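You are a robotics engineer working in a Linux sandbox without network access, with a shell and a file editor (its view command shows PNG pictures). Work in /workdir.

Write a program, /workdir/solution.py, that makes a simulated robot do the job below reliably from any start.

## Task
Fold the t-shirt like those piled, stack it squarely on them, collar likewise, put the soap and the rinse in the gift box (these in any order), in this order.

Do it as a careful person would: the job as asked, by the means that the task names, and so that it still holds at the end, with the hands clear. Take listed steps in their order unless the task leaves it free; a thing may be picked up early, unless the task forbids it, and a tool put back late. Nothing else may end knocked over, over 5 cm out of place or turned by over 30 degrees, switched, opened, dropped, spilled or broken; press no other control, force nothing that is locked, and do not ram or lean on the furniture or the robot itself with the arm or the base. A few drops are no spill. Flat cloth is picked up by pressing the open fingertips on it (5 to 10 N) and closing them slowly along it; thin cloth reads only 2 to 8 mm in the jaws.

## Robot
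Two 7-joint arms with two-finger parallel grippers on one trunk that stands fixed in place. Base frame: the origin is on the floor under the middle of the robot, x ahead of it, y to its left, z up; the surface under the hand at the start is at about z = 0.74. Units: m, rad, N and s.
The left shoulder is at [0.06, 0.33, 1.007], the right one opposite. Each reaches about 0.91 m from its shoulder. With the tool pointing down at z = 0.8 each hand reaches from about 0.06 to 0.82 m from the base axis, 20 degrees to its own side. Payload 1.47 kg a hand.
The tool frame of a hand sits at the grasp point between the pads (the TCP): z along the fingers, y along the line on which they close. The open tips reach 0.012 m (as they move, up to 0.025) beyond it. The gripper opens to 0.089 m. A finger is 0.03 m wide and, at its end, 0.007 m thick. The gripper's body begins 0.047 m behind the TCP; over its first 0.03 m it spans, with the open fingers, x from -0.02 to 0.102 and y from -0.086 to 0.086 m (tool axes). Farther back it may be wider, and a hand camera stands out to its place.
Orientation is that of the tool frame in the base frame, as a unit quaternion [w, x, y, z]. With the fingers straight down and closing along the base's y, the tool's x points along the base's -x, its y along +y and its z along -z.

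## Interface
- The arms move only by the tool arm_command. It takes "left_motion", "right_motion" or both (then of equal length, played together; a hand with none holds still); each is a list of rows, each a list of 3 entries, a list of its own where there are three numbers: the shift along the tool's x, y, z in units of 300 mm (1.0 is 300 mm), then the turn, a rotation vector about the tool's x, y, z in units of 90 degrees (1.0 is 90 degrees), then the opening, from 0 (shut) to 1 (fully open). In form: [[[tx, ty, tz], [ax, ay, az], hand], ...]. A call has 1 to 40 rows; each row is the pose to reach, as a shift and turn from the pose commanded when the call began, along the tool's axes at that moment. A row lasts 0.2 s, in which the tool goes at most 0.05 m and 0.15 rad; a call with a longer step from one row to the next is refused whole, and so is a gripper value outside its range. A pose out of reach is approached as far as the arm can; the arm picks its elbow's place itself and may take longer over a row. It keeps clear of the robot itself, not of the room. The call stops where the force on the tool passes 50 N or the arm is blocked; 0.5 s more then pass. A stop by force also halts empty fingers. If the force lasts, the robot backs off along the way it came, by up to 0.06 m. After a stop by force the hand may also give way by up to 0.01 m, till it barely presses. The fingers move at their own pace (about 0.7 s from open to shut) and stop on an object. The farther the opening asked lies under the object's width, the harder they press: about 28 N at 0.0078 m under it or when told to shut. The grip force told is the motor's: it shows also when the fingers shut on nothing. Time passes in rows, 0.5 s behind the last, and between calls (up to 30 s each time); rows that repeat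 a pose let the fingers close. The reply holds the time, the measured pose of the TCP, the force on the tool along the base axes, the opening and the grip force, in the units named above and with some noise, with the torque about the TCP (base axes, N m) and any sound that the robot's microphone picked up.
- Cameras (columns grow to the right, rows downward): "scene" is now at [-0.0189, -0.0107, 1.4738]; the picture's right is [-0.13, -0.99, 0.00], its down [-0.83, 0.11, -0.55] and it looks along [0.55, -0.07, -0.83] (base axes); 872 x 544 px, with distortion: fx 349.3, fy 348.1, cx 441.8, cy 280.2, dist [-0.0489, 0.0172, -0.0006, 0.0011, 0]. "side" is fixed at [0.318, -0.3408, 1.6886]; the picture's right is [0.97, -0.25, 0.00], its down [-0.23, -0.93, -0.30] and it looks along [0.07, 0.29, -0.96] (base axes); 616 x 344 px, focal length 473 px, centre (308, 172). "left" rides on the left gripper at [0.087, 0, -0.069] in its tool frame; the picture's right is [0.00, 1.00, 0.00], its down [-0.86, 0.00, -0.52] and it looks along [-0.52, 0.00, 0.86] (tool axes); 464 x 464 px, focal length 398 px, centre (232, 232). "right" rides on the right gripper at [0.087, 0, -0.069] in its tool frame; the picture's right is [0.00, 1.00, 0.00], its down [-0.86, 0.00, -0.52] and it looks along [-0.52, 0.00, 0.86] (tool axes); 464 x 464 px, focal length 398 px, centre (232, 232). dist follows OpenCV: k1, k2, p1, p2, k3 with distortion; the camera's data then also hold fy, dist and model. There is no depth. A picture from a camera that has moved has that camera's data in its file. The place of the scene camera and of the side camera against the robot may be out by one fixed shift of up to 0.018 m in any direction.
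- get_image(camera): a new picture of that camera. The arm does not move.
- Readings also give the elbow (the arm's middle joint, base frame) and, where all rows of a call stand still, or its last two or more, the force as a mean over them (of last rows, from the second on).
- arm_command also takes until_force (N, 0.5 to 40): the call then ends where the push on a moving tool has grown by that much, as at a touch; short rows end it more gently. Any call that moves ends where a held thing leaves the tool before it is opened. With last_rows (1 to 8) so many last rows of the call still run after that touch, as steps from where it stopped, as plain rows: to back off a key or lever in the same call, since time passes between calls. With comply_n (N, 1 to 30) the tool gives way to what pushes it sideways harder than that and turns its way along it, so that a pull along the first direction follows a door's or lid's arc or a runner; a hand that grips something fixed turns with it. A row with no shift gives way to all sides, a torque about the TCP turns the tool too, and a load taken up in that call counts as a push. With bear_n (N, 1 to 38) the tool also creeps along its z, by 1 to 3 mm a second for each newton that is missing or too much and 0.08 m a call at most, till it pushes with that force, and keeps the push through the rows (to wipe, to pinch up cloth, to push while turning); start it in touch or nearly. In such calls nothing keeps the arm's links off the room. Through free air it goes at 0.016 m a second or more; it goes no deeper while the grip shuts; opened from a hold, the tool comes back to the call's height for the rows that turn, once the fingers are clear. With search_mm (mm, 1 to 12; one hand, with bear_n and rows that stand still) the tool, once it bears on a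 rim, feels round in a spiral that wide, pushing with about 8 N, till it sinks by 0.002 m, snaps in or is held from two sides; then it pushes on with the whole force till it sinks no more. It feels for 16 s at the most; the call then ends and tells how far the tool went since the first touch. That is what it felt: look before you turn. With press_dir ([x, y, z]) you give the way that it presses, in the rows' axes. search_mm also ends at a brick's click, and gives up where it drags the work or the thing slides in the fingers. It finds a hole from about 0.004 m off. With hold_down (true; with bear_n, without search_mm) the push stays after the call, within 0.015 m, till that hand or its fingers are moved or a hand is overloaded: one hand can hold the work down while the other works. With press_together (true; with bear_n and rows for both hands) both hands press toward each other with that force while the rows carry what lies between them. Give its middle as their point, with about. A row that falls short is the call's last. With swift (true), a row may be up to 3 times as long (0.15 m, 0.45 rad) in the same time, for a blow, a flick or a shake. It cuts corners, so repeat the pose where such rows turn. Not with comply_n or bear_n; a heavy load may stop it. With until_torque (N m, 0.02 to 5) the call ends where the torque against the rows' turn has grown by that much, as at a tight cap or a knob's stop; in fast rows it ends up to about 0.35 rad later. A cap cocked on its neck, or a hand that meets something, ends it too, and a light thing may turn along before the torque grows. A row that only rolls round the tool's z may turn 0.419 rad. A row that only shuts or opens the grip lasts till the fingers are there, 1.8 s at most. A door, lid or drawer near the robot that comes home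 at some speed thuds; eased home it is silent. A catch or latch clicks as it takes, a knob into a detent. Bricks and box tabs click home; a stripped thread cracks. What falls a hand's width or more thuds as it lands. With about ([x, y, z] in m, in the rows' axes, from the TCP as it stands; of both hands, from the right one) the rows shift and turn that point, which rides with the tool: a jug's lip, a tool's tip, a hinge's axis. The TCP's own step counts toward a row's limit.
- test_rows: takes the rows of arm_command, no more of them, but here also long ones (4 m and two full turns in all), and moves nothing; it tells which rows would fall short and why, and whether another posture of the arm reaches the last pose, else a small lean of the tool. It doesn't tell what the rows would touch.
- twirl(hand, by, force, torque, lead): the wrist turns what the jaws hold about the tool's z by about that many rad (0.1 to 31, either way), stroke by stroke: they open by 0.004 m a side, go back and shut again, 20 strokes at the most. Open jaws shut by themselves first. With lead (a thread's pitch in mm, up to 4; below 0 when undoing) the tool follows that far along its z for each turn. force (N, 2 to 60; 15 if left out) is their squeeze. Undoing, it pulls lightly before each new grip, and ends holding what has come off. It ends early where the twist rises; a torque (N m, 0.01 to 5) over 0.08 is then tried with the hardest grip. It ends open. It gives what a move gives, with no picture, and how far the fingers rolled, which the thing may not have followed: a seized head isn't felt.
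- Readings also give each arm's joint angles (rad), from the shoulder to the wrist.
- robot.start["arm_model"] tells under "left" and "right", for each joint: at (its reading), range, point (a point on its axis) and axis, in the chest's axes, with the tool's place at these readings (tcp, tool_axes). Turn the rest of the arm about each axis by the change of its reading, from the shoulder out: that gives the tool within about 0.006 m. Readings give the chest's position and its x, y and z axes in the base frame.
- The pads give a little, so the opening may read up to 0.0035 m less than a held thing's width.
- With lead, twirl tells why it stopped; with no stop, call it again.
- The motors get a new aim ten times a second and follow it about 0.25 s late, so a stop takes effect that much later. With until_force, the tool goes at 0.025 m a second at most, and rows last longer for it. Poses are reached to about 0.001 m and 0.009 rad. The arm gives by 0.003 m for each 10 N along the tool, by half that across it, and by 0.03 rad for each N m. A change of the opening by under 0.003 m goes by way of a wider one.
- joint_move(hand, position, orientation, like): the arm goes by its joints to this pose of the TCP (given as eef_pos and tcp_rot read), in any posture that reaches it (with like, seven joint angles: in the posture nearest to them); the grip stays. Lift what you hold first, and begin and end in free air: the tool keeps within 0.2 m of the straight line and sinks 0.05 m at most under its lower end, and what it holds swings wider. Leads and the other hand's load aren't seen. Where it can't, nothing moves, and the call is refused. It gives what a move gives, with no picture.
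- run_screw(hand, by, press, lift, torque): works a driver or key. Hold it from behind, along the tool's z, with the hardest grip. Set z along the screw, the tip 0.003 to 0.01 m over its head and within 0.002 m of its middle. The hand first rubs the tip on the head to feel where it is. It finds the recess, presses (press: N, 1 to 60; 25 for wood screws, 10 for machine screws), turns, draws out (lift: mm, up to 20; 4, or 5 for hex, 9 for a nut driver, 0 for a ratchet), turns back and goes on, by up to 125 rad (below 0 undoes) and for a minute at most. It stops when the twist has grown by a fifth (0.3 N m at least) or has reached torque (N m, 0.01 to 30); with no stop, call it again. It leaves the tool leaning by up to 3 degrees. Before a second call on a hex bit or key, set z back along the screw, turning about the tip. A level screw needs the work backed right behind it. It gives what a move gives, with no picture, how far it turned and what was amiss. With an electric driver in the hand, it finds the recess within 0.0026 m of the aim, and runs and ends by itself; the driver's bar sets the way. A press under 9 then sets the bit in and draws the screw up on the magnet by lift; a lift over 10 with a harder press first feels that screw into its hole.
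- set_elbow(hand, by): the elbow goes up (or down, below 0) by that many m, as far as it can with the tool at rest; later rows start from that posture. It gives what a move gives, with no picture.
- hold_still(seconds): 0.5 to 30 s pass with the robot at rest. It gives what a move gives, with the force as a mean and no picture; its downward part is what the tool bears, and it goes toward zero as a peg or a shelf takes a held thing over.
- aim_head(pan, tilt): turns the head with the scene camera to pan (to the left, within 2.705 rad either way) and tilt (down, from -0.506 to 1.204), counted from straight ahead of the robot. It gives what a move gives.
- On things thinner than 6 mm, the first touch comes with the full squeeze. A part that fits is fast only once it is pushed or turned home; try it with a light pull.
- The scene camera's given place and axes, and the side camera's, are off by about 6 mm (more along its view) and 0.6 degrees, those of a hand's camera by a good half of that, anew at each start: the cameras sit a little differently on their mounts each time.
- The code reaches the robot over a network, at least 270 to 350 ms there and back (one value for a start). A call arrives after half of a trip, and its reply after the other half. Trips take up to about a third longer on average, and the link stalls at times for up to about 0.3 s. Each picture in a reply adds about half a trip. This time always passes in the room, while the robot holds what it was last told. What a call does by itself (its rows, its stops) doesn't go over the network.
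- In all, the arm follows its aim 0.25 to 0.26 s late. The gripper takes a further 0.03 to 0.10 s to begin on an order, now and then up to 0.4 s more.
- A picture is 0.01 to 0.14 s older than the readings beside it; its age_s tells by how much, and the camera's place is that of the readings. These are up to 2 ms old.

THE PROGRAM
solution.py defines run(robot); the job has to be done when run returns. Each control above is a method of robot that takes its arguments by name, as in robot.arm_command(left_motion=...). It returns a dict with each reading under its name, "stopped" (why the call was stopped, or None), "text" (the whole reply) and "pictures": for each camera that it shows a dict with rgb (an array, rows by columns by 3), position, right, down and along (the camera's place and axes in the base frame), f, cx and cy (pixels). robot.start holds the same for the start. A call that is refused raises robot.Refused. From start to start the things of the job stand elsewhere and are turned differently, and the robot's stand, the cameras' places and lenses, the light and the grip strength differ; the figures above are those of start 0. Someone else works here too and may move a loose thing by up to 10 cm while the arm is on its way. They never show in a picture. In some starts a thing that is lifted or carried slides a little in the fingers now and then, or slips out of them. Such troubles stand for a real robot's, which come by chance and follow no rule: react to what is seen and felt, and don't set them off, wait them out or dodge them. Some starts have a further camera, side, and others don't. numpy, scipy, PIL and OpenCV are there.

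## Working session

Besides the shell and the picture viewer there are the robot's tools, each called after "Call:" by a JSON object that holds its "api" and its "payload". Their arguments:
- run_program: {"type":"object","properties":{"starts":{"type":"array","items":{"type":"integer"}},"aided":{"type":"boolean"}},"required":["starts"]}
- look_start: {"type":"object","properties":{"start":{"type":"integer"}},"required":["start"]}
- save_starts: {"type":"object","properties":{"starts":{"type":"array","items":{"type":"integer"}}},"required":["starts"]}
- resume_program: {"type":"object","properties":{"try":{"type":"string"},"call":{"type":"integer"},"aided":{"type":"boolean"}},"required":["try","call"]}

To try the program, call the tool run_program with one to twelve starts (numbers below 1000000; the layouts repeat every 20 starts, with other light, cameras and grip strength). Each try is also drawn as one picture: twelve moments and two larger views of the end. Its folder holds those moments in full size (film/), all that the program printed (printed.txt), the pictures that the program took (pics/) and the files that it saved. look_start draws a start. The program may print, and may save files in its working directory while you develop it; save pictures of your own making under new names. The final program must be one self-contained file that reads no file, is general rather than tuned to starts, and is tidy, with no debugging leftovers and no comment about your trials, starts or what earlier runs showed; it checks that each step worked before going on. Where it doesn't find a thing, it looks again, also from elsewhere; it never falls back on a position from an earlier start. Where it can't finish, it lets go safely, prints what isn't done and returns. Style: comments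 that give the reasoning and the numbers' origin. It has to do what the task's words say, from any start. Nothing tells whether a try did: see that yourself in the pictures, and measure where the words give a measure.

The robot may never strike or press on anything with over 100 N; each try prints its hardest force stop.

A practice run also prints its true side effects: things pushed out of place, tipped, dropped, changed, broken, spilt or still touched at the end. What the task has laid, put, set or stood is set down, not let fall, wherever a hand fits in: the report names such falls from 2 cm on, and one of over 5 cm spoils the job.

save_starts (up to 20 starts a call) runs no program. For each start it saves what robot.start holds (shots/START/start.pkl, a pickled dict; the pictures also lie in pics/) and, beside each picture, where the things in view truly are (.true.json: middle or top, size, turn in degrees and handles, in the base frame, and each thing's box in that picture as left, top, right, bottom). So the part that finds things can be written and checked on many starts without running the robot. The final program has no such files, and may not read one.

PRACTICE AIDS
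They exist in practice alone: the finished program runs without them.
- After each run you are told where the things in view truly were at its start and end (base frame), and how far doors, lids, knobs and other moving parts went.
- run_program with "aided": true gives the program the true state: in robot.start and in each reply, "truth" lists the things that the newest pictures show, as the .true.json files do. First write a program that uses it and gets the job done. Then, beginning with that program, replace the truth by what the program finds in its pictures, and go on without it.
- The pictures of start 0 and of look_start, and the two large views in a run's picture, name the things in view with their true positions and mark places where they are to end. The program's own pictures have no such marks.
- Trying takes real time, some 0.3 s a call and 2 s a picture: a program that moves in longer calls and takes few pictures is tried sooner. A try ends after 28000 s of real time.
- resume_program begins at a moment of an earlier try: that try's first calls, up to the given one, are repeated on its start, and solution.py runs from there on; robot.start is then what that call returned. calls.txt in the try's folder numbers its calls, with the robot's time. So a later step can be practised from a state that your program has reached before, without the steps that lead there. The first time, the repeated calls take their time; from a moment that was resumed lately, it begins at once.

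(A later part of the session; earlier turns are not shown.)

View /workdir/runs/038_start575/film.png

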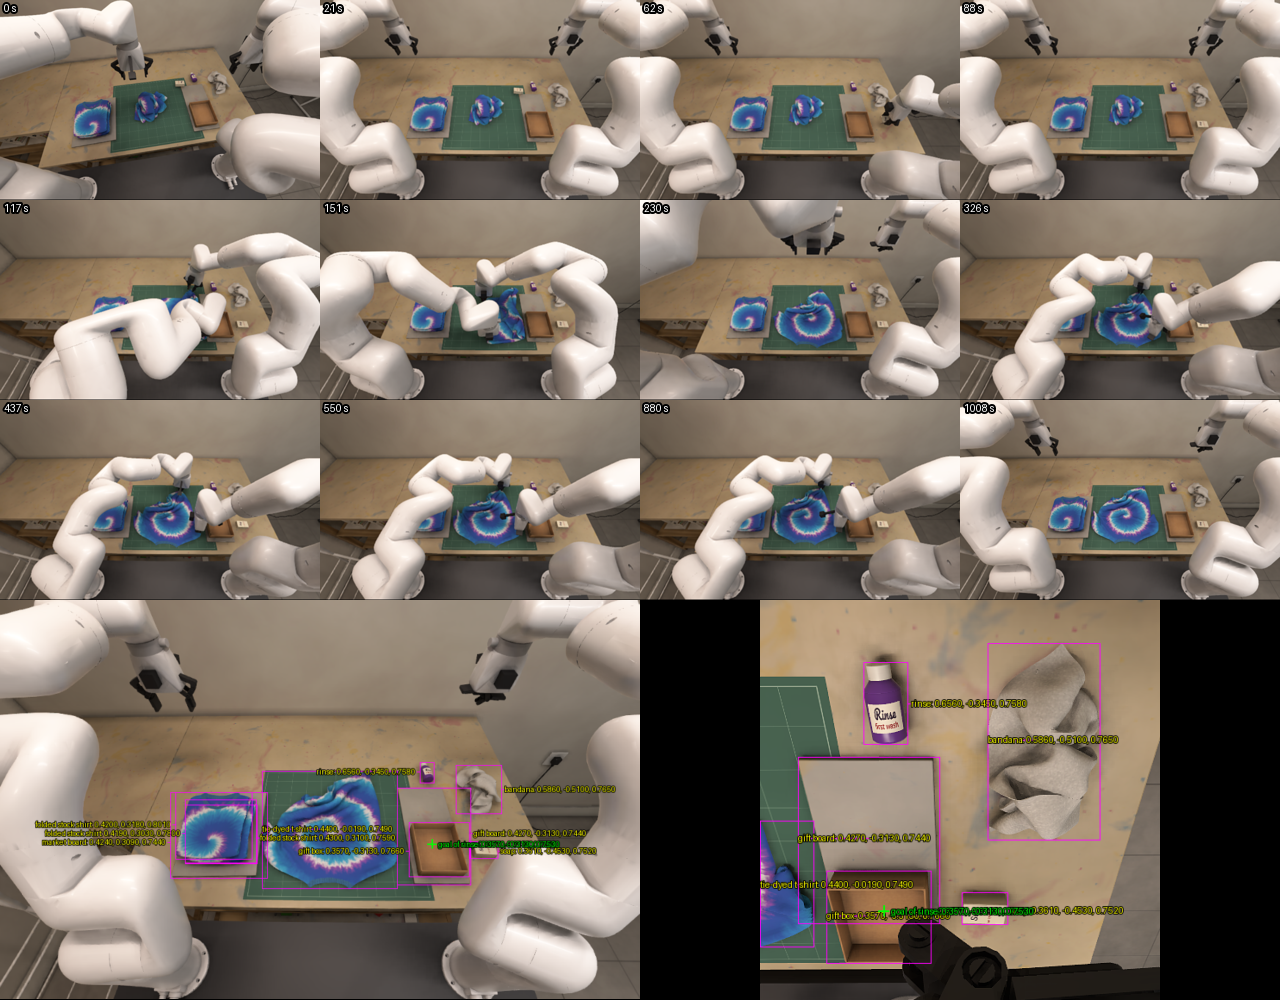

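```bash
cd /workdir; sed -n 56,112p runs/038_start575/log.txt | cut -c1-330
```

```text
fit Pose([0.4099, -0.1584],194.8,1,misfit 0.459) 0.07596399999999999 ready False 0 
c=0.11[  342s t=137.3] travel  l:[0.66, 0.42, 1.0] y=3.14 l=[0.0, 0.0] g=0.0883 F=[-0.1, -0.3, 0.1] e=0.01 E=0.37,-0.3,0.5,0.2 r:[0.66, -0.42, 1.0] y=3.14 l=[0.0, 0.0] g=0.0884 F=[0.0, -0.5, 0.3] e=0.00 E=-0.35,-0.2,0.5,0.0
c=0.04[  344s t=140.5] travel  l:[0.276, -0.012, 0.855] y=3.24 l=[0.0, 0.0] g=0.0396 F=[-0.2, 0.2, -0.8] e=0.03 E=0.29,0.2,-0.1,0.8 r:[0.52, -0.017, 0.855] y=3.14 l=[0.0, -0.0] g=0.0396 F=[-0.9, -0.7, -0.1] e=0.02 E=-0.26,0.4,0.4,0.2
c=0.04[  346s t=142.5] travel  l:[0.284, -0.026, 0.791] y=3.24 l=[0.0, 0.0] g=0.0396 F=[-0.8, 0.8, -0.1] e=0.03 E=0.28,0.2,0.1,0.8 r:[0.533, -0.008, 0.791] y=3.14 l=[0.0, -0.0] g=0.0396 F=[0.9, -0.8, 0.2] e=0.03 E=-0.24,0.4,0.5,0.2
c=0.04[  350s t=145.0] touch  l:[0.284, -0.026, 0.75] y=3.24 l=[0.0, 0.0] g=0.0396 F=[-0.1, 0.5, -0.2] e=0.06 E=0.27,0.2,0.3,0.7 r:[0.533, -0.008, 0.75] y=3.14 l=[0.0, -0.0] g=0.0396 F=[-0.1, 0.4, -0.1] e=0.03 E=-0.24,0.4,0.6,0.2
c=0.04[  395s t=151.4] pinch  l:[0.285, -0.027, 0.742] y=3.24 l=[0.01, -0.01] g=0.0037 F=[0.2, -0.5, 6.3] e=0.06 E=0.27,0.3,0.3,0.7 r:[0.535, -0.005, 0.743] y=3.14 l=[0.01, 0.0] g=0.0038 F=[-0.4, -0.3, 6.8] e=0.03 E=-0.23,0.4,0.6,0.2
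c=0.03[  440s t=155.9] hang_and_lay  l:[0.195, 0.089, 1.21] y=1.57 l=[0.0, 0.0] g=0.0037 F=[0.1, 0.3, -0.3] e=0.05 E=0.38,0.6,-0.5,0.2 r:[0.195, -0.161, 1.21] y=1.57 l=[0.0, 0.0] g=0.0038 F=[0.1, -0.8, 0.7] e=0.12 E=-0.35,0.2,-0.7,0.3
c=0.08[  457s t=157.6] hang_and_lay STOP l:[0.195, 0.098, 1.208] y=1.57 l=[0.0, 0.0] g=0.0037 F=[0.0, -2.4, -0.7] e=0.05 E=0.39,0.6,-0.5,0.2 r:[0.195, -0.171, 1.208] y=1.57 l=[0.0, -0.0] g=0.0038 F=[0.4, 3.2, 0.0] e=0.11 E=-0.35,0.2,-0.7,0.3
   > stopped in row 1 (left hand): the force on the tool changed by as much as was asked; the commanded pose now lies on the row's line, as far along as the tool got
c=0.10[  514s t=161.9] hang_and_lay STOP l:[0.647, 0.1, 0.763] y=1.57 l=[-0.02, 0.01] g=0.0037 F=[0.0, 0.2, -1.0] e=0.00 E=0.24,0.4,0.8,0.0 r:[0.639, -0.168, 0.758] y=1.58 l=[-0.05, -0.01] g=0.0000 F=[-0.9, 0.0, -5.8] e=0.03 E=-0.29,0.1,0.7,0.2
   > stopped in row 17 (right hand): the force on the tool passed its limit at 774 N (the readings are from after the stop); the commanded pose is now the measured one
c=0.10[  528s t=163.5] travel  l:[0.647, 0.1, 0.763] y=1.57 l=[-0.02, 0.01] g=0.0037 F=[0.7, 0.1, 0.4] e=0.00 E=0.24,0.4,0.8,0.0 r:[0.616, -0.174, 0.855] y=1.58 l=[-0.05, -0.01] g=0.0000 F=[-0.1, -0.2, 0.3] e=0.02 E=-0.30,0.1,0.5,0.2
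c=0.14[  549s t=165.7] travel  l:[0.647, 0.1, 0.763] y=1.57 l=[-0.02, 0.01] g=0.0037 F=[-0.6, 0.3, -0.3] e=0.00 E=0.24,0.4,0.8,0.0 r:[0.66, -0.42, 1.0] y=3.14 l=[0.0, 0.0] g=0.0000 F=[0.1, 0.0, 0.5] e=0.03 E=-0.38,-0.4,0.4,0.3
c=0.29[  571s t=167.8] give up  l:[0.444, -0.036, 0.78] y=1.57 l=[-0.02, 0.01] g=0.0037 F=[0.2, -0.1, 0.3] e=0.01 E=0.22,0.7,0.4,0.1 r:[0.66, -0.42, 1.0] y=3.14 l=[0.0, 0.0] g=0.0000 F=[1.1, -0.8, -0.1] e=0.02 E=-0.38,-0.4,0.4,0.3
c=0.27[  588s t=169.4] release  l:[0.444, -0.036, 0.815] y=1.57 l=[-0.02, 0.01] g=0.0396 F=[-1.4, 0.0, 0.2] e=0.01 E=0.23,0.7,0.4,0.1 r:[0.66, -0.42, 1.0] y=3.14 l=[0.0, 0.0] g=0.0000 F=[-0.7, -0.3, 0.4] e=0.03 E=-0.38,-0.4,0.4,0.3
hem [ [[0.533, -0.008], [0.284, -0.026]] False
c=0.26[  590s t=170.7] travel  l:[0.437, -0.029, 0.855] y=1.57 l=[-0.02, 0.01] g=0.0396 F=[0.2, -0.4, 0.3] e=0.01 E=0.24,0.7,0.3,0.1 r:[0.66, -0.42, 1.0] y=3.14 l=[0.0, 0.0] g=0.0000 F=[0.4, 0.0, -0.1] e=0.03 E=-0.38,-0.4,0.4,0.3
c=0.26[  594s t=172.9] travel  l:[0.66, 0.42, 1.0] y=3.14 l=[0.0, 0.0] g=0.0890 F=[-0.5, -0.1, -0.1] e=0.03 E=0.33,0.1,0.5,-0.4 r:[0.66, -0.42, 1.0] y=3.14 l=[0.0, 0.0] g=0.0000 F=[-0.1, -0.3, 0.3] e=0.03 E=-0.38,-0.4,0.4,0.3
c=0.16[  601s t=175.9] travel  l:[0.356, -0.054, 1.195] y=3.14 l=[0.54, 0.0] g=0.0890 F=[-0.2, -0.6, -0.7] e=0.02 E=0.32,0.7,-0.2,0.5 r:[0.66, -0.42, 1.0] y=3.14 l=[0.0, 0.0] g=0.0000 F=[-0.5, -0.1, 0.3] e=0.03 E=-0.38,-0.4,0.4,0.3
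view 2 [ 0.382 -0.054]
fit Pose([0.4025, -0.0386],181.2,1,misfit 0.339) 0.09557199999999999 ready False 0 
c=0.16[  612s t=181.7] travel  l:[0.66, 0.42, 1.0] y=3.14 l=[0.0, 0.0] g=0.0890 F=[-0.2, 0.6, -0.3] e=0.03 E=0.33,0.1,0.5,-0.4 r:[0.66, -0.42, 1.0] y=3.14 l=[0.0, 0.0] g=0.0000 F=[-1.0, 0.0, 0.4] e=0.03 E=-0.38,-0.4,0.4,0.3
c=0.24[  617s t=185.2] travel  l:[0.424, 0.146, 0.855] y=0.31 l=[0.06, 0.02] g=0.0397 F=[0.0, -0.6, 1.0] e=0.00 E=0.32,0.5,-0.1,0.0 r:[0.381, -0.209, 0.855] y=2.16 l=[0.0, -0.0] g=0.0000 F=[-0.4, -0.2, -0.4] e=0.06 E=-0.29,-0.2,-0.4,0.6
c=0.22[  620s t=186.6] travel  l:[0.438, 0.139, 0.791] y=0.31 l=[0.06, 0.02] g=0.0397 F=[-0.5, 0.4, 0.6] e=0.00 E=0.30,0.5,0.1,0.0 r:[0.396, -0.204, 0.791] y=2.16 l=[0.0, -0.0] g=0.0000 F=[0.7, -0.1, -0.2] e=0.02 E=-0.30,-0.3,-0.1,0.7
c=0.22[  631s t=189.1] touch  l:[0.438, 0.139, 0.75] y=0.31 l=[0.06, 0.02] g=0.0397 F=[0.2, -0.9, -0.5] e=0.00 E=0.28,0.5,0.2,0.0 r:[0.396, -0.204, 0.75] y=2.16 l=[0.0, -0.0] g=0.0000 F=[0.0, -0.5, 0.3] e=0.01 E=-0.32,-0.3,0.1,0.7
c=0.22[  897s t=215.8] pinch  l:[0.441, 0.138, 0.743] y=0.32 l=[0.06, 0.01] g=0.0033 F=[0.4, -0.7, 5.1] e=0.00 E=0.28,0.5,0.2,0.0 r:[0.402, -0.201, 0.741] y=2.16 l=[0.03, 0.0] g=0.0000 F=[-0.2, 0.4, 0.4] e=0.02 E=-0.32,-0.3,0.1,0.7
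c=0.22[  952s t=222.3] release  l:[0.441, 0.138, 0.778] y=0.32 l=[0.06, 0.01] g=0.0396 F=[0.1, -0.5, 0.3] e=0.00 E=0.29,0.4,0.1,0.0 r:[0.402, -0.201, 0.776] y=2.16 l=[0.03, 0.0] g=0.0000 F=[-0.5, 0.5, -0.2] e=0.01 E=-0.31,-0.3,-0.0,0.7
tips [[0.438, 0.139], [0.396, -0.204]] False
c=0.22[  955s t=223.7] travel  l:[0.424, 0.146, 0.855] y=0.32 l=[0.06, 0.01] g=0.0396 F=[0.5, 0.4, -0.2] e=0.00 E=0.32,0.4,-0.1,0.0 r:[0.383, -0.208, 0.855] y=2.16 l=[0.03, 0.0] g=0.0000 F=[0.1, -0.5, 0.2] e=0.07 E=-0.28,-0.2,-0.4,0.6
c=0.24[  959s t=226.5] travel  l:[0.66, 0.42, 1.0] y=3.14 l=[0.0, 0.0] g=0.0888 F=[-0.5, 0.9, 0.5] e=0.02 E=0.34,0.1,0.5,-0.3 r:[0.66, -0.42, 1.0] y=3.14 l=[0.0, 0.0] g=0.0000 F=[-0.4, 0.4, 0.7] e=0.02 E=-0.38,-0.4,0.5,0.3
c=0.20[  963s t=229.7] travel  l:[0.406, -0.026, 1.195] y=3.14 l=[0.54, 0.0] g=0.0888 F=[-0.3, -0.2, -0.6] e=0.02 E=0.32,0.6,-0.2,0.4 r:[0.66, -0.42, 1.0] y=3.14 l=[0.0, 0.0] g=0.0000 F=[0.5, 0.0, 0.1] e=0.03 E=-0.38,-0.4,0.5,0.3
view 3 [ 0.432 -0.026]
fit Pose([0.4055, -0.0365],177.3,1,misfit 0.322) 0.09848799999999999 ready False 0 
c=0.20[  977s t=236.0] travel  l:[0.66, 0.42, 1.0] y=3.14 l=[0.0, 0.0] g=0.0888 F=[0.0, 0.9, -1.1] e=0.02 E=0.34,0.1,0.5,-0.3 r:[0.66, -0.42, 1.0] y=3.14 l=[0.0, 0.0] g=0.0000 F=[-0.2, -0.1, 0.5] e=0.03 E=-0.38,-0.4,0.5,0.3
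c=0.20[  982s t=239.2] travel  l:[0.42, 0.145, 0.855] y=0.39 l=[0.0, 0.0] g=0.0400 F=[-0.6, 0.1, -0.4] e=0.00 E=0.32,0.4,-0.1,0.1 r:[0.598, -0.123, 0.855] y=2.94 l=[0.0, -0.0] g=0.0000 F=[0.7, 0.4, 0.0] e=0.04 E=-0.31,-0.0,0.5,0.4
c=0.19[  984s t=240.6] travel  l:[0.434, 0.137, 0.791] y=0.39 l=[0.0, 0.0] g=0.0400 F=[0.7, 0.0, -0.8] e=0.00 E=0.30,0.4,0.1,0.1 r:[0.613, -0.118, 0.791] y=2.94 l=[0.0, -0.0] g=0.0000 F=[-0.5, -0.1, -0.1] e=0.05 E=-0.30,0.0,0.6,0.4
c=0.19[  993s t=243.1] touch  l:[0.434, 0.137, 0.75] y=0.39 l=[0.0, 0.0] g=0.0400 F=[-0.8, 0.2, 0.2] e=0.00 E=0.28,0.4,0.2,0.1 r:[0.613, -0.118, 0.75] y=2.94 l=[0.0, -0.0] g=0.0000 F=[-0.9, -0.4, 0.4] e=0.06 E=-0.30,0.0,0.7,0.4
c=0.19[ 1231s t=269.8] pinch  l:[0.433, 0.138, 0.742] y=0.38 l=[0.0, -0.0] g=0.0040 F=[0.0, -0.9, 5.8] e=0.01 E=0.28,0.4,0.2,0.1 r:[0.612, -0.118, 0.74] y=2.94 l=[0.0, -0.0] g=0.0000 F=[0.7, 0.2, -0.3] e=0.05 E=-0.30,0.0,0.7,0.4
c=0.19[ 1286s t=277.0] release  l:[0.433, 0.138, 0.777] y=0.38 l=[0.0, -0.0] g=0.0400 F=[0.4, 0.4, -0.6] e=0.00 E=0.29,0.4,0.1,0.1 r:[0.612, -0.118, 0.775] y=2.94 l=[0.0, -0.0] g=0.0000 F=[0.3, 0.5, 0.0] e=0.05 E=-0.30,0.0,0.6,0.4
tips [[0.434, 0.137], [0.613, -0.118]] False
c=0.19[ 1289s t=278.6] travel  l:[0.415, 0.147, 0.855] y=0.38 l=[0.0, -0.0] g=0.0400 F=[-0.3, 0.2, 1.2] e=0.01 E=0.31,0.4,-0.1,0.1 r:[0.594, -0.125, 0.855] y=2.94 l=[0.0, -0.0] g=0.0000 F=[-0.7, 0.9, -0.5] e=0.05 E=-0.31,-0.0,0.5,0.4
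c=0.20[ 1294s t=281.2] travel  l:[0.66, 0.42, 1.0] y=3.14 l=[0.0, 0.0] g=0.0887 F=[-0.5, 0.2, 0.5] e=0.02 E=0.34,0.0,0.5,-0.2 r:[0.66, -0.42, 1.0] y=3.14 l=[0.0, 0.0] g=0.0000 F=[1.1, -0.6, 0.5] e=0.03 E=-0.39,-0.4,0.5,0.4
c=0.20[ 1297s t=283.7] travel  l:[0.407, -0.025, 1.195] y=3.14 l=[0.54, 0.0] g=0.0887 F=[1.2, -0.2, -0.4] e=0.02 E=0.32,0.5,-0.2,0.4 r:[0.66, -0.42, 1.0] y=3.14 l=[0.0, 0.0] g=0.0000 F=[-0.2, -0.3, 0.1] e=0.03 E=-0.39,-0.4,0.5,0.4
view 4 [ 0.433 -0.025]
fit Pose([0.4056, -0.0323],176.9,1,misfit 0.316) 0.099108 ready False 0 
c=0.20[ 1314s t=291.2] travel  l:[0.66, 0.42, 1.0] y=3.14 l=[0.0, 0.0] g=0.0887 F=[0.6, 0.6, -0.3] e=0.02 E=0.33,0.1,0.5,-0.3 r:[0.66, -0.42, 1.0] y=3.14 l=[0.0, 0.0] g=0.0000 F=[1.4, -0.6, 0.1] e=0.03 E=-0.38,-0.4,0.5,0.4
c=0.11[ 1319s t=294.4] travel  l:[0.593, -0.106, 0.855] y=2.83 l=[0.06, -0.02] g=0.0397 F=[-0.4, 0.1, -0.2] e=0.00 E=0.17,0.7,0.8,-0.0 r:[0.29, -0.193, 0.855] y=4.03 l=[-0.08, -0.09] g=0.0000 F=[0.1, 0.1, -0.2] e=0.10 E=-0.29,-0.0,-0.6,0.6
c=0.10[ 1322s t=296.5] travel  l:[0.606, -0.116, 0.791] y=2.83 l=[0.06, -0.02] g=0.0397 F=[0.8, -0.1, 0.4] e=0.00 E=0.16,0.7,1.0,-0.0 r:[0.304, -0.185, 0.791] y=4.03 l=[-0.08, -0.09] g=0.0000 F=[-0.3, 1.2, 0.6] e=0.06 E=-0.29,-0.1,-0.3,0.7
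c=0.10[ 1332s t=299.0] touch  l:[0.606, -0.116, 0.75] y=2.83 l=[0.06, -0.02] g=0.0397 F=[-0.7, 0.5, -1.2] e=0.00 E=0.15,0.7,1.0,-0.0 r:[0.304, -0.185, 0.75] y=4.03 l=[-0.08, -0.09] g=0.0000 F=[0.0, -0.8, -0.1] e=0.03 E=-0.29,-0.2,-0.1,0.8
c=0.10[ 1563s t=325.6] pinch  l:[0.605, -0.117, 0.743] y=2.83 l=[0.06, -0.02] g=0.0058 F=[0.7, 0.4, 6.4] e=0.00 E=0.15,0.7,1.0,-0.0 r:[0.303, -0.186, 0.741] y=4.02 l=[-0.08, -0.09] g=0.0000 F=[0.2, 0.4, 1.0] e=0.02 E=-0.29,-0.2,-0.1,0.8
c=0.10[ 1605s t=332.8] release  l:[0.605, -0.117, 0.778] y=2.83 l=[0.06, -0.02] g=0.0399 F=[-0.1, -0.1, 0.6] e=0.00 E=0.15,0.7,1.0,-0.0 r:[0.303, -0.186, 0.776] y=4.02 l=[-0.08, -0.09] g=0.0000 F=[0.1, -0.2, -0.6] e=0.05 E=-0.29,-0.1,-0.3,0.7
tips [[0.606, -0.116], [0.304, -0.185]] False
c=0.10[ 1607s t=335.0] travel  l:[0.59, -0.105, 0.855] y=2.83 l=[0.06, -0.02] g=0.0399 F=[0.1, -0.9, 0.1] e=0.00 E=0.17,0.7,0.8,0.0 r:[0.286, -0.196, 0.855] y=4.02 l=[-0.08, -0.09] g=0.0000 F=[-1.0, -0.8, 0.1] e=0.10 E=-0.30,-0.0,-0.6,0.6
c=0.12[ 1611s t=338.5] travel  l:[0.66, 0.42, 1.0] y=3.14 l=[0.0, 0.0] g=0.0888 F=[0.4, 0.5, -0.3] e=0.02 E=0.34,0.0,0.5,-0.2 r:[0.66, -0.42, 1.0] y=3.14 l=[0.0, 0.0] g=0.0000 F=[0.0, 0.5, 0.6] e=0.03 E=-0.39,-0.4,0.5,0.4
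c=0.20[ 1613s t=341.0] travel  l:[0.407, -0.024, 1.195] y=3.14 l=[0.54, 0.0] g=0.0888 F=[-0.2, 0.2, -0.5] e=0.03 E=0.31,0.5,-0.2,0.5 r:[0.66, -0.42, 1.0] y=3.14 l=[0.0, 0.0] g=0.0000 F=[-0.5, 0.2, -0.2] e=0.03 E=-0.38,-0.4,0.5,0.4
view 5 [ 0.433 -0.024]
fit Pose([0.4031, -0.0313],185.0,1,misfit 0.317) 0.09912399999999999 ready False 0 
```

```bash
cd /workdir; sed -n 58,80p runs/038_start566/log.txt | cut -c1-330; grep -n "" runs/038_start575/calls.txt | sed -n 48,66p | cut -c1-400
```

```text
c=0.03[  353s t=148.0] travel  l:[0.341, -0.065, 0.791] y=3.31 l=[0.24, 0.04] g=0.0401 F=[0.8, -0.6, 0.5] e=0.04 E=0.24,0.6,0.3,0.5 r:[0.584, -0.007, 0.791] y=3.47 l=[-0.0, 0.0] g=0.0403 F=[0.1, -0.1, 0.4] e=0.03 E=-0.24,0.4,0.7,0.2
c=0.03[  357s t=150.5] touch  l:[0.341, -0.065, 0.75] y=3.31 l=[0.24, 0.04] g=0.0401 F=[0.4, -0.2, -0.4] e=0.05 E=0.23,0.6,0.4,0.4 r:[0.584, -0.007, 0.75] y=3.47 l=[-0.0, 0.0] g=0.0403 F=[-0.2, 0.6, 0.6] e=0.03 E=-0.23,0.4,0.7,0.2
c=0.04[  410s t=159.0] pinch  l:[0.34, -0.065, 0.746] y=3.31 l=[0.24, 0.03] g=0.0026 F=[-0.1, 0.7, 6.7] e=0.05 E=0.23,0.6,0.4,0.4 r:[0.586, -0.007, 0.743] y=3.47 l=[0.0, 0.0] g=0.0062 F=[-0.2, -1.1, 6.3] e=0.03 E=-0.23,0.4,0.7,0.2
c=0.03[  453s t=163.7] hang_and_lay  l:[0.195, 0.152, 1.21] y=1.57 l=[0.0, 0.0] g=0.0026 F=[0.7, 0.2, -0.9] e=0.05 E=0.40,0.6,-0.7,0.1 r:[0.195, -0.098, 1.21] y=1.57 l=[0.0, 0.0] g=0.0025 F=[1.0, -0.1, -0.6] e=0.11 E=-0.34,0.3,-0.6,0.4
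c=0.09[  465s t=165.7] hang_and_lay STOP l:[0.196, 0.169, 1.208] y=1.57 l=[-0.0, 0.0] g=0.0026 F=[-0.6, -2.5, -1.0] e=0.04 E=0.41,0.6,-0.7,0.1 r:[0.195, -0.117, 1.207] y=1.57 l=[-0.0, 0.0] g=0.0025 F=[-0.4, 3.2, -0.2] e=0.11 E=-0.35,0.3,-0.6,0.4
   > stopped in row 1 (left hand): the force on the tool changed by as much as was asked; the commanded pose now lies on the row's line, as far along as the tool got
c=0.11[  505s t=170.2] hang_and_lay  l:[0.692, 0.166, 0.75] y=1.57 l=[0.0, 0.0] g=0.0026 F=[-0.2, -1.2, 0.0] e=0.01 E=0.25,0.3,0.9,-0.1 r:[0.692, -0.112, 0.75] y=1.57 l=[0.0, 0.0] g=0.0025 F=[0.1, 0.9, 0.0] e=0.03 E=-0.27,0.2,0.9,0.2
c=0.10[  525s t=172.8] sweep_off  l:[0.732, 0.166, 0.785] y=1.57 l=[0.0, 0.0] g=0.0277 F=[-0.2, 0.1, -0.4] e=0.01 E=0.25,0.3,1.0,-0.1 r:[0.732, -0.112, 0.785] y=1.57 l=[0.11, -0.1] g=0.0273 F=[-0.2, 0.3, -0.6] e=0.02 E=-0.25,0.3,1.0,0.2
hem [ [[0.584, -0.007], [0.341, -0.065]] True
c=0.10[  538s t=174.7] travel  l:[0.715, 0.17, 0.855] y=1.57 l=[0.0, 0.0] g=0.0277 F=[-0.3, -0.6, -0.6] e=0.02 E=0.25,0.3,0.8,-0.2 r:[0.715, -0.117, 0.855] y=1.57 l=[0.11, -0.1] g=0.0273 F=[0.2, 0.5, -0.5] e=0.02 E=-0.26,0.3,0.8,0.2
c=0.11[  565s t=176.3] travel STOP l:[0.693, 0.246, 0.92] y=2.26 l=[0.01, -0.04] g=0.0771 F=[0.7, 3.7, 0.5] e=0.02 E=0.28,0.3,0.6,-0.3 r:[0.686, -0.214, 0.919] y=2.28 l=[0.08, -0.02] g=0.0642 F=[1.3, -3.1, -0.8] e=0.03 E=-0.32,-0.0,0.6,0.3
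   > stopped in row 4 (right hand): the force on the tool passed its limit at 50 N (the readings are from after the stop); the commanded pose is now the measured one
c=0.30[  583s t=178.6] travel  l:[0.66, 0.42, 1.0] y=3.14 l=[0.0, 0.0] g=0.0889 F=[0.0, -0.3, -0.4] e=0.04 E=0.32,0.2,0.5,-0.5 r:[0.66, -0.42, 1.0] y=3.14 l=[0.0, 0.0] g=0.0887 F=[-0.3, 0.2, -0.8] e=0.03 E=-0.38,-0.4,0.5,0.4
c=0.26[  591s t=181.7] travel  l:[0.485, 0.027, 1.195] y=3.14 l=[0.54, 0.0] g=0.0889 F=[0.2, 0.4, -0.4] e=0.01 E=0.32,0.7,-0.2,0.1 r:[0.66, -0.42, 1.0] y=3.14 l=[0.0, 0.0] g=0.0887 F=[-0.1, 1.2, 0.7] e=0.03 E=-0.38,-0.4,0.5,0.4
c=0.14[  596s t=184.7] travel  l:[0.591, -0.126, 1.193] y=3.14 l=[0.65, -0.09] g=0.0889 F=[-0.7, 0.3, 0.3] e=0.01 E=0.20,0.8,0.4,0.0 r:[0.66, -0.42, 1.0] y=3.14 l=[0.0, 0.0] g=0.0887 F=[-0.3, -0.1, 0.3] e=0.03 E=-0.38,-0.4,0.5,0.4
view 2 [ 0.666 -0.167]
fit Pose([0.7021, -0.1857],137.0,1,misfit 0.240) 0.110788 ready False 1 
tips [[0.923, -0.188], [0.776, -0.43]] None
tips [[0.923, -0.188], [0.656, -0.036]] None
tips [[0.923, -0.188], [0.787, -0.404]] None
tips [[0.923, -0.188], [0.758, -0.053]] None
hang [ 0.923 -0.188  0.742] False
hang [ 0.87  -0.242  0.742] False
48:48 107.2 s arm_command
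49:49 110.6 s arm_command
50:50 115.1 s arm_command
51:51 117.2 s arm_command
52:52 119.1 s arm_command
53:53 120.6 s arm_command
54:54 124.2 s arm_command
55:55 127.0 s joint_move
56:56 129.5 s arm_command
57:57 129.8 s get_image
58:58 131.2 s arm_command
59:59 131.6 s get_image
60:60 137.3 s arm_command
61:61 140.5 s arm_command
62:62 142.5 s arm_command
63:63 145.0 s arm_command
64:64 151.4 s arm_command
65:65 155.9 s arm_command
66:66 157.6 s arm_command
```

```bash
cd /workdir; ls -d runs/*/ | wc -l; grep -B1 -H "passed its limit" runs/*/log.txt | grep -v "^--" | sed -E 's#runs/##; s#/log.txt##; s/ e=[0-9.]+ E=[-0-9.,]+//g; s/ \(the readings.*//' | cut -c1-250 | tail -60; echo; grep -c "^hem .*True" runs/0{2,3}*/log.txt | awk -F: '{s+=$2} END {print s" hem lays"}'; ls runs/038_start575/film runs/038_start575/pics | head -50
```

```text
236
006_start113-   > stops so far: 1, the hardest at 50 N
006_start113:   > stopped in row 3 (right hand): the force on the tool passed its limit at 50 N
011_start297-   > stops so far: 1, the hardest at 50 N
011_start297:   > stopped in row 4 (right hand): the force on the tool passed its limit at 50 N
011_start297-   > stops so far: 3, the hardest at 74 N
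011_start297:   > stopped in row 9 (left hand): the force on the tool passed its limit at 74 N
011_start297-   > stops so far: 4, the hardest at 169 N
011_start297:   > stopped in row 3 (left hand): the force on the tool passed its limit at 169 N
011_start297-   > stops so far: 5, the hardest at 266 N
011_start297:   > stopped in row 2 (left hand): the force on the tool passed its limit at 266 N
012_start375-   > stops so far: 1, the hardest at 50 N
012_start375:   > stopped in row 6 (left hand): the force on the tool passed its limit at 50 N
012_start379-   > stops so far: 1, the hardest at 50 N
012_start379:   > stopped in row 6 (right hand): the force on the tool passed its limit at 50 N
013_start390-   > stops so far: 1, the hardest at 50 N
013_start390:   > stopped in row 5 (right hand): the force on the tool passed its limit at 50 N
025_start474-   > stops so far: 1, the hardest at 50 N
025_start474:   > stopped in row 5 (right hand): the force on the tool passed its limit at 50 N
038_start566-c=0.11[  565s t=176.3] travel STOP l:[0.693, 0.246, 0.92] y=2.26 l=[0.01, -0.04] g=0.0771 F=[0.7, 3.7, 0.5] r:[0.686, -0.214, 0.919] y=2.28 l=[0.08, -0.02] g=0.0642 F=[1.3, -3.1, -0.8]
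038_start566:   > stopped in row 4 (right hand): the force on the tool passed its limit at 50 N
038_start575-c=0.10[  514s t=161.9] hang_and_lay STOP l:[0.647, 0.1, 0.763] y=1.57 l=[-0.02, 0.01] g=0.0037 F=[0.0, 0.2, -1.0] r:[0.639, -0.168, 0.758] y=1.58 l=[-0.05, -0.01] g=0.0000 F=[-0.9, 0.0, -5.8]
038_start575:   > stopped in row 17 (right hand): the force on the tool passed its limit at 774 N

72 hem lays
runs/038_start575/film:
00_0s.png
01_21s.png
02_62s.png
03_88s.png
04_117s.png
05_151s.png
06_230s.png
07_326s.png
08_437s.png
09_550s.png
10_880s.png
11_1008s.png

runs/038_start575/pics:
000_left.json
000_left.png
000_right.json
000_right.png
000_scene.json
000_scene.png
000_side.json
000_side.png
005_scene.json
005_scene.png
007_left.json
007_left.png
010_left.json
010_left.png
012_left.json
012_left.png
016_right.json
016_right.png
018_right.json
018_right.png
021_right.json
021_right.png
023_right.json
023_right.png
026_right.json
026_right.png
028_right.json
028_right.png
031_right.json
031_right.png
033_right.json
033_right.png
047_right.json
047_right.png
051_scene.json
```

```bash
cd /workdir; sed -n 215,420p core.py
```

```text
            total, ways = sum(turn_costs), []
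            for i, at_stop in enumerate(zip(*postures)):
                leans, balls, costs = zip(*at_stop)
                cost = costs[0] if len(tracks) == 1 else costs[0][:, None] + costs[1] + crowding(*balls)
                best = np.unravel_index(np.argmin(cost), cost.shape)
                total += cost[best]
                ways.append({hand: dict(p=tracks[k][i].point, yaw=yaws[k][i], lean=leans[k][best[k]])
                             for k, hand in enumerate(order)})
            if len(tracks) == 2 and total < IMPOSSIBLE:
                # The arms must also stay apart between the Stops.
                stops = {h: np.array([[*way[h]['p'], way[h]['yaw'], *way[h]['lean'], 0.005] for way in ways]) for h in HANDS}
                between = {h: np.concatenate(np.linspace(s[:-1], s[1:], 5)[1:-1]) for h, s in stops.items()}
                total += IMPOSSIBLE * (passage(between)[0] < NEAREST)
            plans.append((total, ways, tuple(order)))
    return cheapest(plans)


def each(hands, **wish):
    """The way that asks the same of all these hands."""
    return {hand: dict(wish) for hand in hands}


def amended(way, z=None, **wish):
    """The way with other wishes, and at another height if one is given."""
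    return {hand: {**goal, 'p': goal['p'] if z is None else xyz(goal['p'], z), **wish} for hand, goal in way.items()}


class Arms:
    """Moves the hands. A hand's state is [shut tips' x, y, z, yaw, lean x, lean y, gap], as last commanded.

    The yaw counts whole turns, so that it tells how far the wrist is wound up."""

    def __init__(self, robot):
        self.robot, self.reply, self.state = robot, robot.start, {}
        for hand in HANDS:
            roll = self.reply[hand + '_joint angles'][6] * (1 if hand == 'left' else -1)
            yaw = easy_yaw(hand, np.array(self.reply[hand + '_eef_pos'])) + roll
            self.state[hand] = np.array([0, 0, 0, yaw, 0, 0, min(self.gap(hand), FULL_GAP)])
            self.adopt(hand)

    def gap(self, hand):
        return self.reply[hand + '_finger_gap']

    def force(self, hand):
        return np.array(self.reply[hand + '_contact_force'])

    def tip(self, hand):
        return self.state[hand][:3].copy()

    def upper_arm_roll(self, hand):
        return abs(self.reply[hand + '_joint angles'][2])

    def adopt(self, hand):
        """Takes the measured pose as the commanded one, after a call that chose its own end."""
        axes = Rotation.from_quat(np.roll(self.reply[hand + '_tcp_rot'], -1)).as_matrix()
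        lean = unit(axes[:2, 2]) * math.acos(np.clip(-axes[2, 2], -1, 1))
        turn = axes.T @ attitude(0, lean)
        state = self.state[hand]
        state[3] += wrap(math.atan2(turn[1, 0], turn[0, 0]) - state[3])
        state[:3], state[4:6] = self.reply[hand + '_eef_pos'] + TIP * axes[:, 2], lean

    @staticmethod
    def tcp(state):
        axes = attitude(state[3], state[4:6])
        return state[:3] - TIP * axes[:, 2], axes

    def rows(self, ways, step=0.045, swift=False):
        """The states that both hands pass, row by row, from the present ones on.

        A way maps hands to any of p, z, by, yaw, lean and gap; it may also set its own step or least number of rows."""
        # A little under what the robot takes in one row.
        longest, turn = (0.14, 0.36) if swift else (0.048, 0.14)
        rows = {hand: [self.state[hand]] for hand in HANDS}
        for way in ways:
            goals, count = {}, way.get('rows', 1)
            for hand in HANDS:
                start, wish = rows[hand][-1], way.get(hand, {})
                goal = goals[hand] = start.copy()
                for key, at in (('p', slice(0, 3)), ('z', 2), ('yaw', 3), ('lean', slice(4, 6)), ('gap', 6)):
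                    goal[at] = wish.get(key, goal[at])
                goal[:3] += wish.get('by', 0)
                change = goal - start
                shift, swing = norm(change[:3]), norm(change[4:6])
                count = max(count, math.ceil(shift / way.get('step', step)), math.ceil((shift + TIP * swing) / longest),
                            math.ceil((abs(change[3]) + swing) / turn))
            for hand in HANDS:
                rows[hand] += list(np.linspace(rows[hand][-1], goals[hand], count + 1)[1:])
        return rows

    def hazard(self, ways):
        """By how much the arms would come nearer than 0.02 m to each other on these ways, or overreach."""
        apart, overreach = passage({hand: rows[1:] for hand, rows in self.rows(ways).items()})
        return max(0.02 - apart, 0) + overreach

    def motion(self, hand, states):
        """The states as rows of arm_command: in the tool's present axes, in units of 0.3 m and 90 degrees."""
        origin, axes = self.tcp(self.state[hand])
        return [[(axes.T @ (place - origin) / 0.3).tolist(),
                 (Rotation.from_matrix(axes.T @ turned).as_rotvec() / (math.pi / 2)).tolist(),
                 float(np.clip(state[6] / FULL_GAP, 0, 1))] for state in states for place, turned in [self.tcp(state)]]

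    def move(self, *ways, step=0.045, **options):
        """Plays the ways in turn and tells whether they ran to their end."""
        hands = [hand for hand in HANDS if any(hand in way for way in ways)]
        rows = self.rows(ways, step, options.get('swift'))
        if options.keys() <= {'swift'} and passage(rows)[0] < 0:
            # Where the arms might touch, they creep and stop at a light push.
            rows, options = self.rows(ways, step), dict(until_force=8)
        pressing = 'bear_n' in options
        for first in range(1, len(rows[hands[0]]), 40):
            states = {hand: rows[hand][first:first + 40] for hand in hands}
            self.reply = self.robot.arm_command(**{h + '_motion': self.motion(h, states[h]) for h in hands}, **options)
            self.state.update({hand: states[hand][-1] for hand in hands})
            # No load here bends the arm by 0.012 m, so a hand that far off was out of reach or held up.
            short = not pressing and any(norm(self.tcp(self.state[h])[0] - self.reply[h + '_eef_pos']) > 0.012 for h in hands)
            if self.reply['stopped'] or short or pressing:
                for hand in hands:
                    self.adopt(hand)
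            if self.reply['stopped'] or short:
                return False
        return True

    def unwind(self, hand):
        """Brings the elbow back up and the joints near their middles if it can, with the tool ending where it is."""
        place, axes = self.tcp(self.state[hand])
        orientation = np.roll(Rotation.from_matrix(axes).as_quat(), 1)
        try:
            self.reply = self.robot.joint_move(hand=hand, position=place.tolist(), orientation=orientation.tolist(),
                                               like=[0, 0.2, 0, 1.5, 0, 1.3, 0])
        except self.robot.Refused:
            return
        self.adopt(hand)

    def let_go_safely(self):
        """Lowers the shut hands until what they hold bears, and only then opens them."""
        shut = [hand for hand in HANDS if self.state[hand][6] == 0]
        if shut:
            self.move(each(shut, z=TABLE + 0.005), step=0.005, until_force=3)
            self.move({hand: dict(gap=self.gap(hand) + 0.02) for hand in shut})


# ---------------------------------------------------------------- pictures

# The green cutting mat serves as a grey card: every picture is scaled so that the mat has this colour. Colours are
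# then told by red and green over blue, which shade does not change; their limits lie between the things' own values.
MAT_RGB = np.array([72., 110., 90.])


def project(cam, points):
    """Pixels of points in the base frame, by OpenCV's camera model."""
    d = np.asarray(points, float) - cam['position']
    depth = np.maximum(d @ cam['along'], 1e-3)
    x, y = d @ cam['right'] / depth, d @ cam['down'] / depth
    if 'dist' in cam:
        k1, k2, p1, p2, k3 = cam['dist']
        r2 = x * x + y * y
        s = 1 + r2 * (k1 + r2 * (k2 + r2 * k3))
        x, y = x * s + 2 * p1 * x * y + p2 * (r2 + 2 * x * x), y * s + p1 * (r2 + 2 * y * y) + 2 * p2 * x * y
    return np.stack([cam['cx'] + cam['f'] * x, cam['cy'] + cam.get('fy', cam['f']) * y], -1)


def slide(cam, points, z):
    """Moves points along their lines of sight to the height z."""
    d = np.asarray(points, float) - cam['position']
    return cam['position'] + d * (z - cam['position'][2]) / d[..., 2:]


def disk(r):
    return cv2.getStructuringElement(cv2.MORPH_ELLIPSE, (2 * int(r) + 1,) * 2)


def grown(mask, r):
    return cv2.dilate(mask.astype(np.uint8), disk(r)) > 0


def opened(mask, r):
    return cv2.morphologyEx(mask.astype(np.uint8), cv2.MORPH_OPEN, disk(r)) > 0


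def closed(mask, r):
    return cv2.morphologyEx(mask.astype(np.uint8), cv2.MORPH_CLOSE, disk(r)) > 0


def outlines(mask):
    return cv2.findContours(mask.astype(np.uint8), cv2.RETR_EXTERNAL, cv2.CHAIN_APPROX_NONE)[0]


def filled(mask):
    return cv2.drawContours(np.zeros(mask.shape, np.uint8), outlines(mask), -1, 1, -1) > 0


def blobs(mask):
    """The connected parts of a mask, largest first."""
    _, labels, stats, _ = cv2.connectedComponentsWithStats(mask.astype(np.uint8))
    return [labels == i for i in 1 + np.argsort(-stats[1:, cv2.CC_STAT_AREA])[:12]]


def rectangle(points, top):
    """The smallest Block round the points, its length first."""
    centre, size, degrees = cv2.minAreaRect(np.asarray(points, np.float32))
    return Block(centre, math.radians(degrees + 90 * (size[1] > size[0])), sorted(size, reverse=True), top)


def greenish(rgb):
    """The mat, within limits wide enough for any camera's colour cast."""
    r, g, b = np.moveaxis(rgb.astype(np.float32), -1, 0)
```

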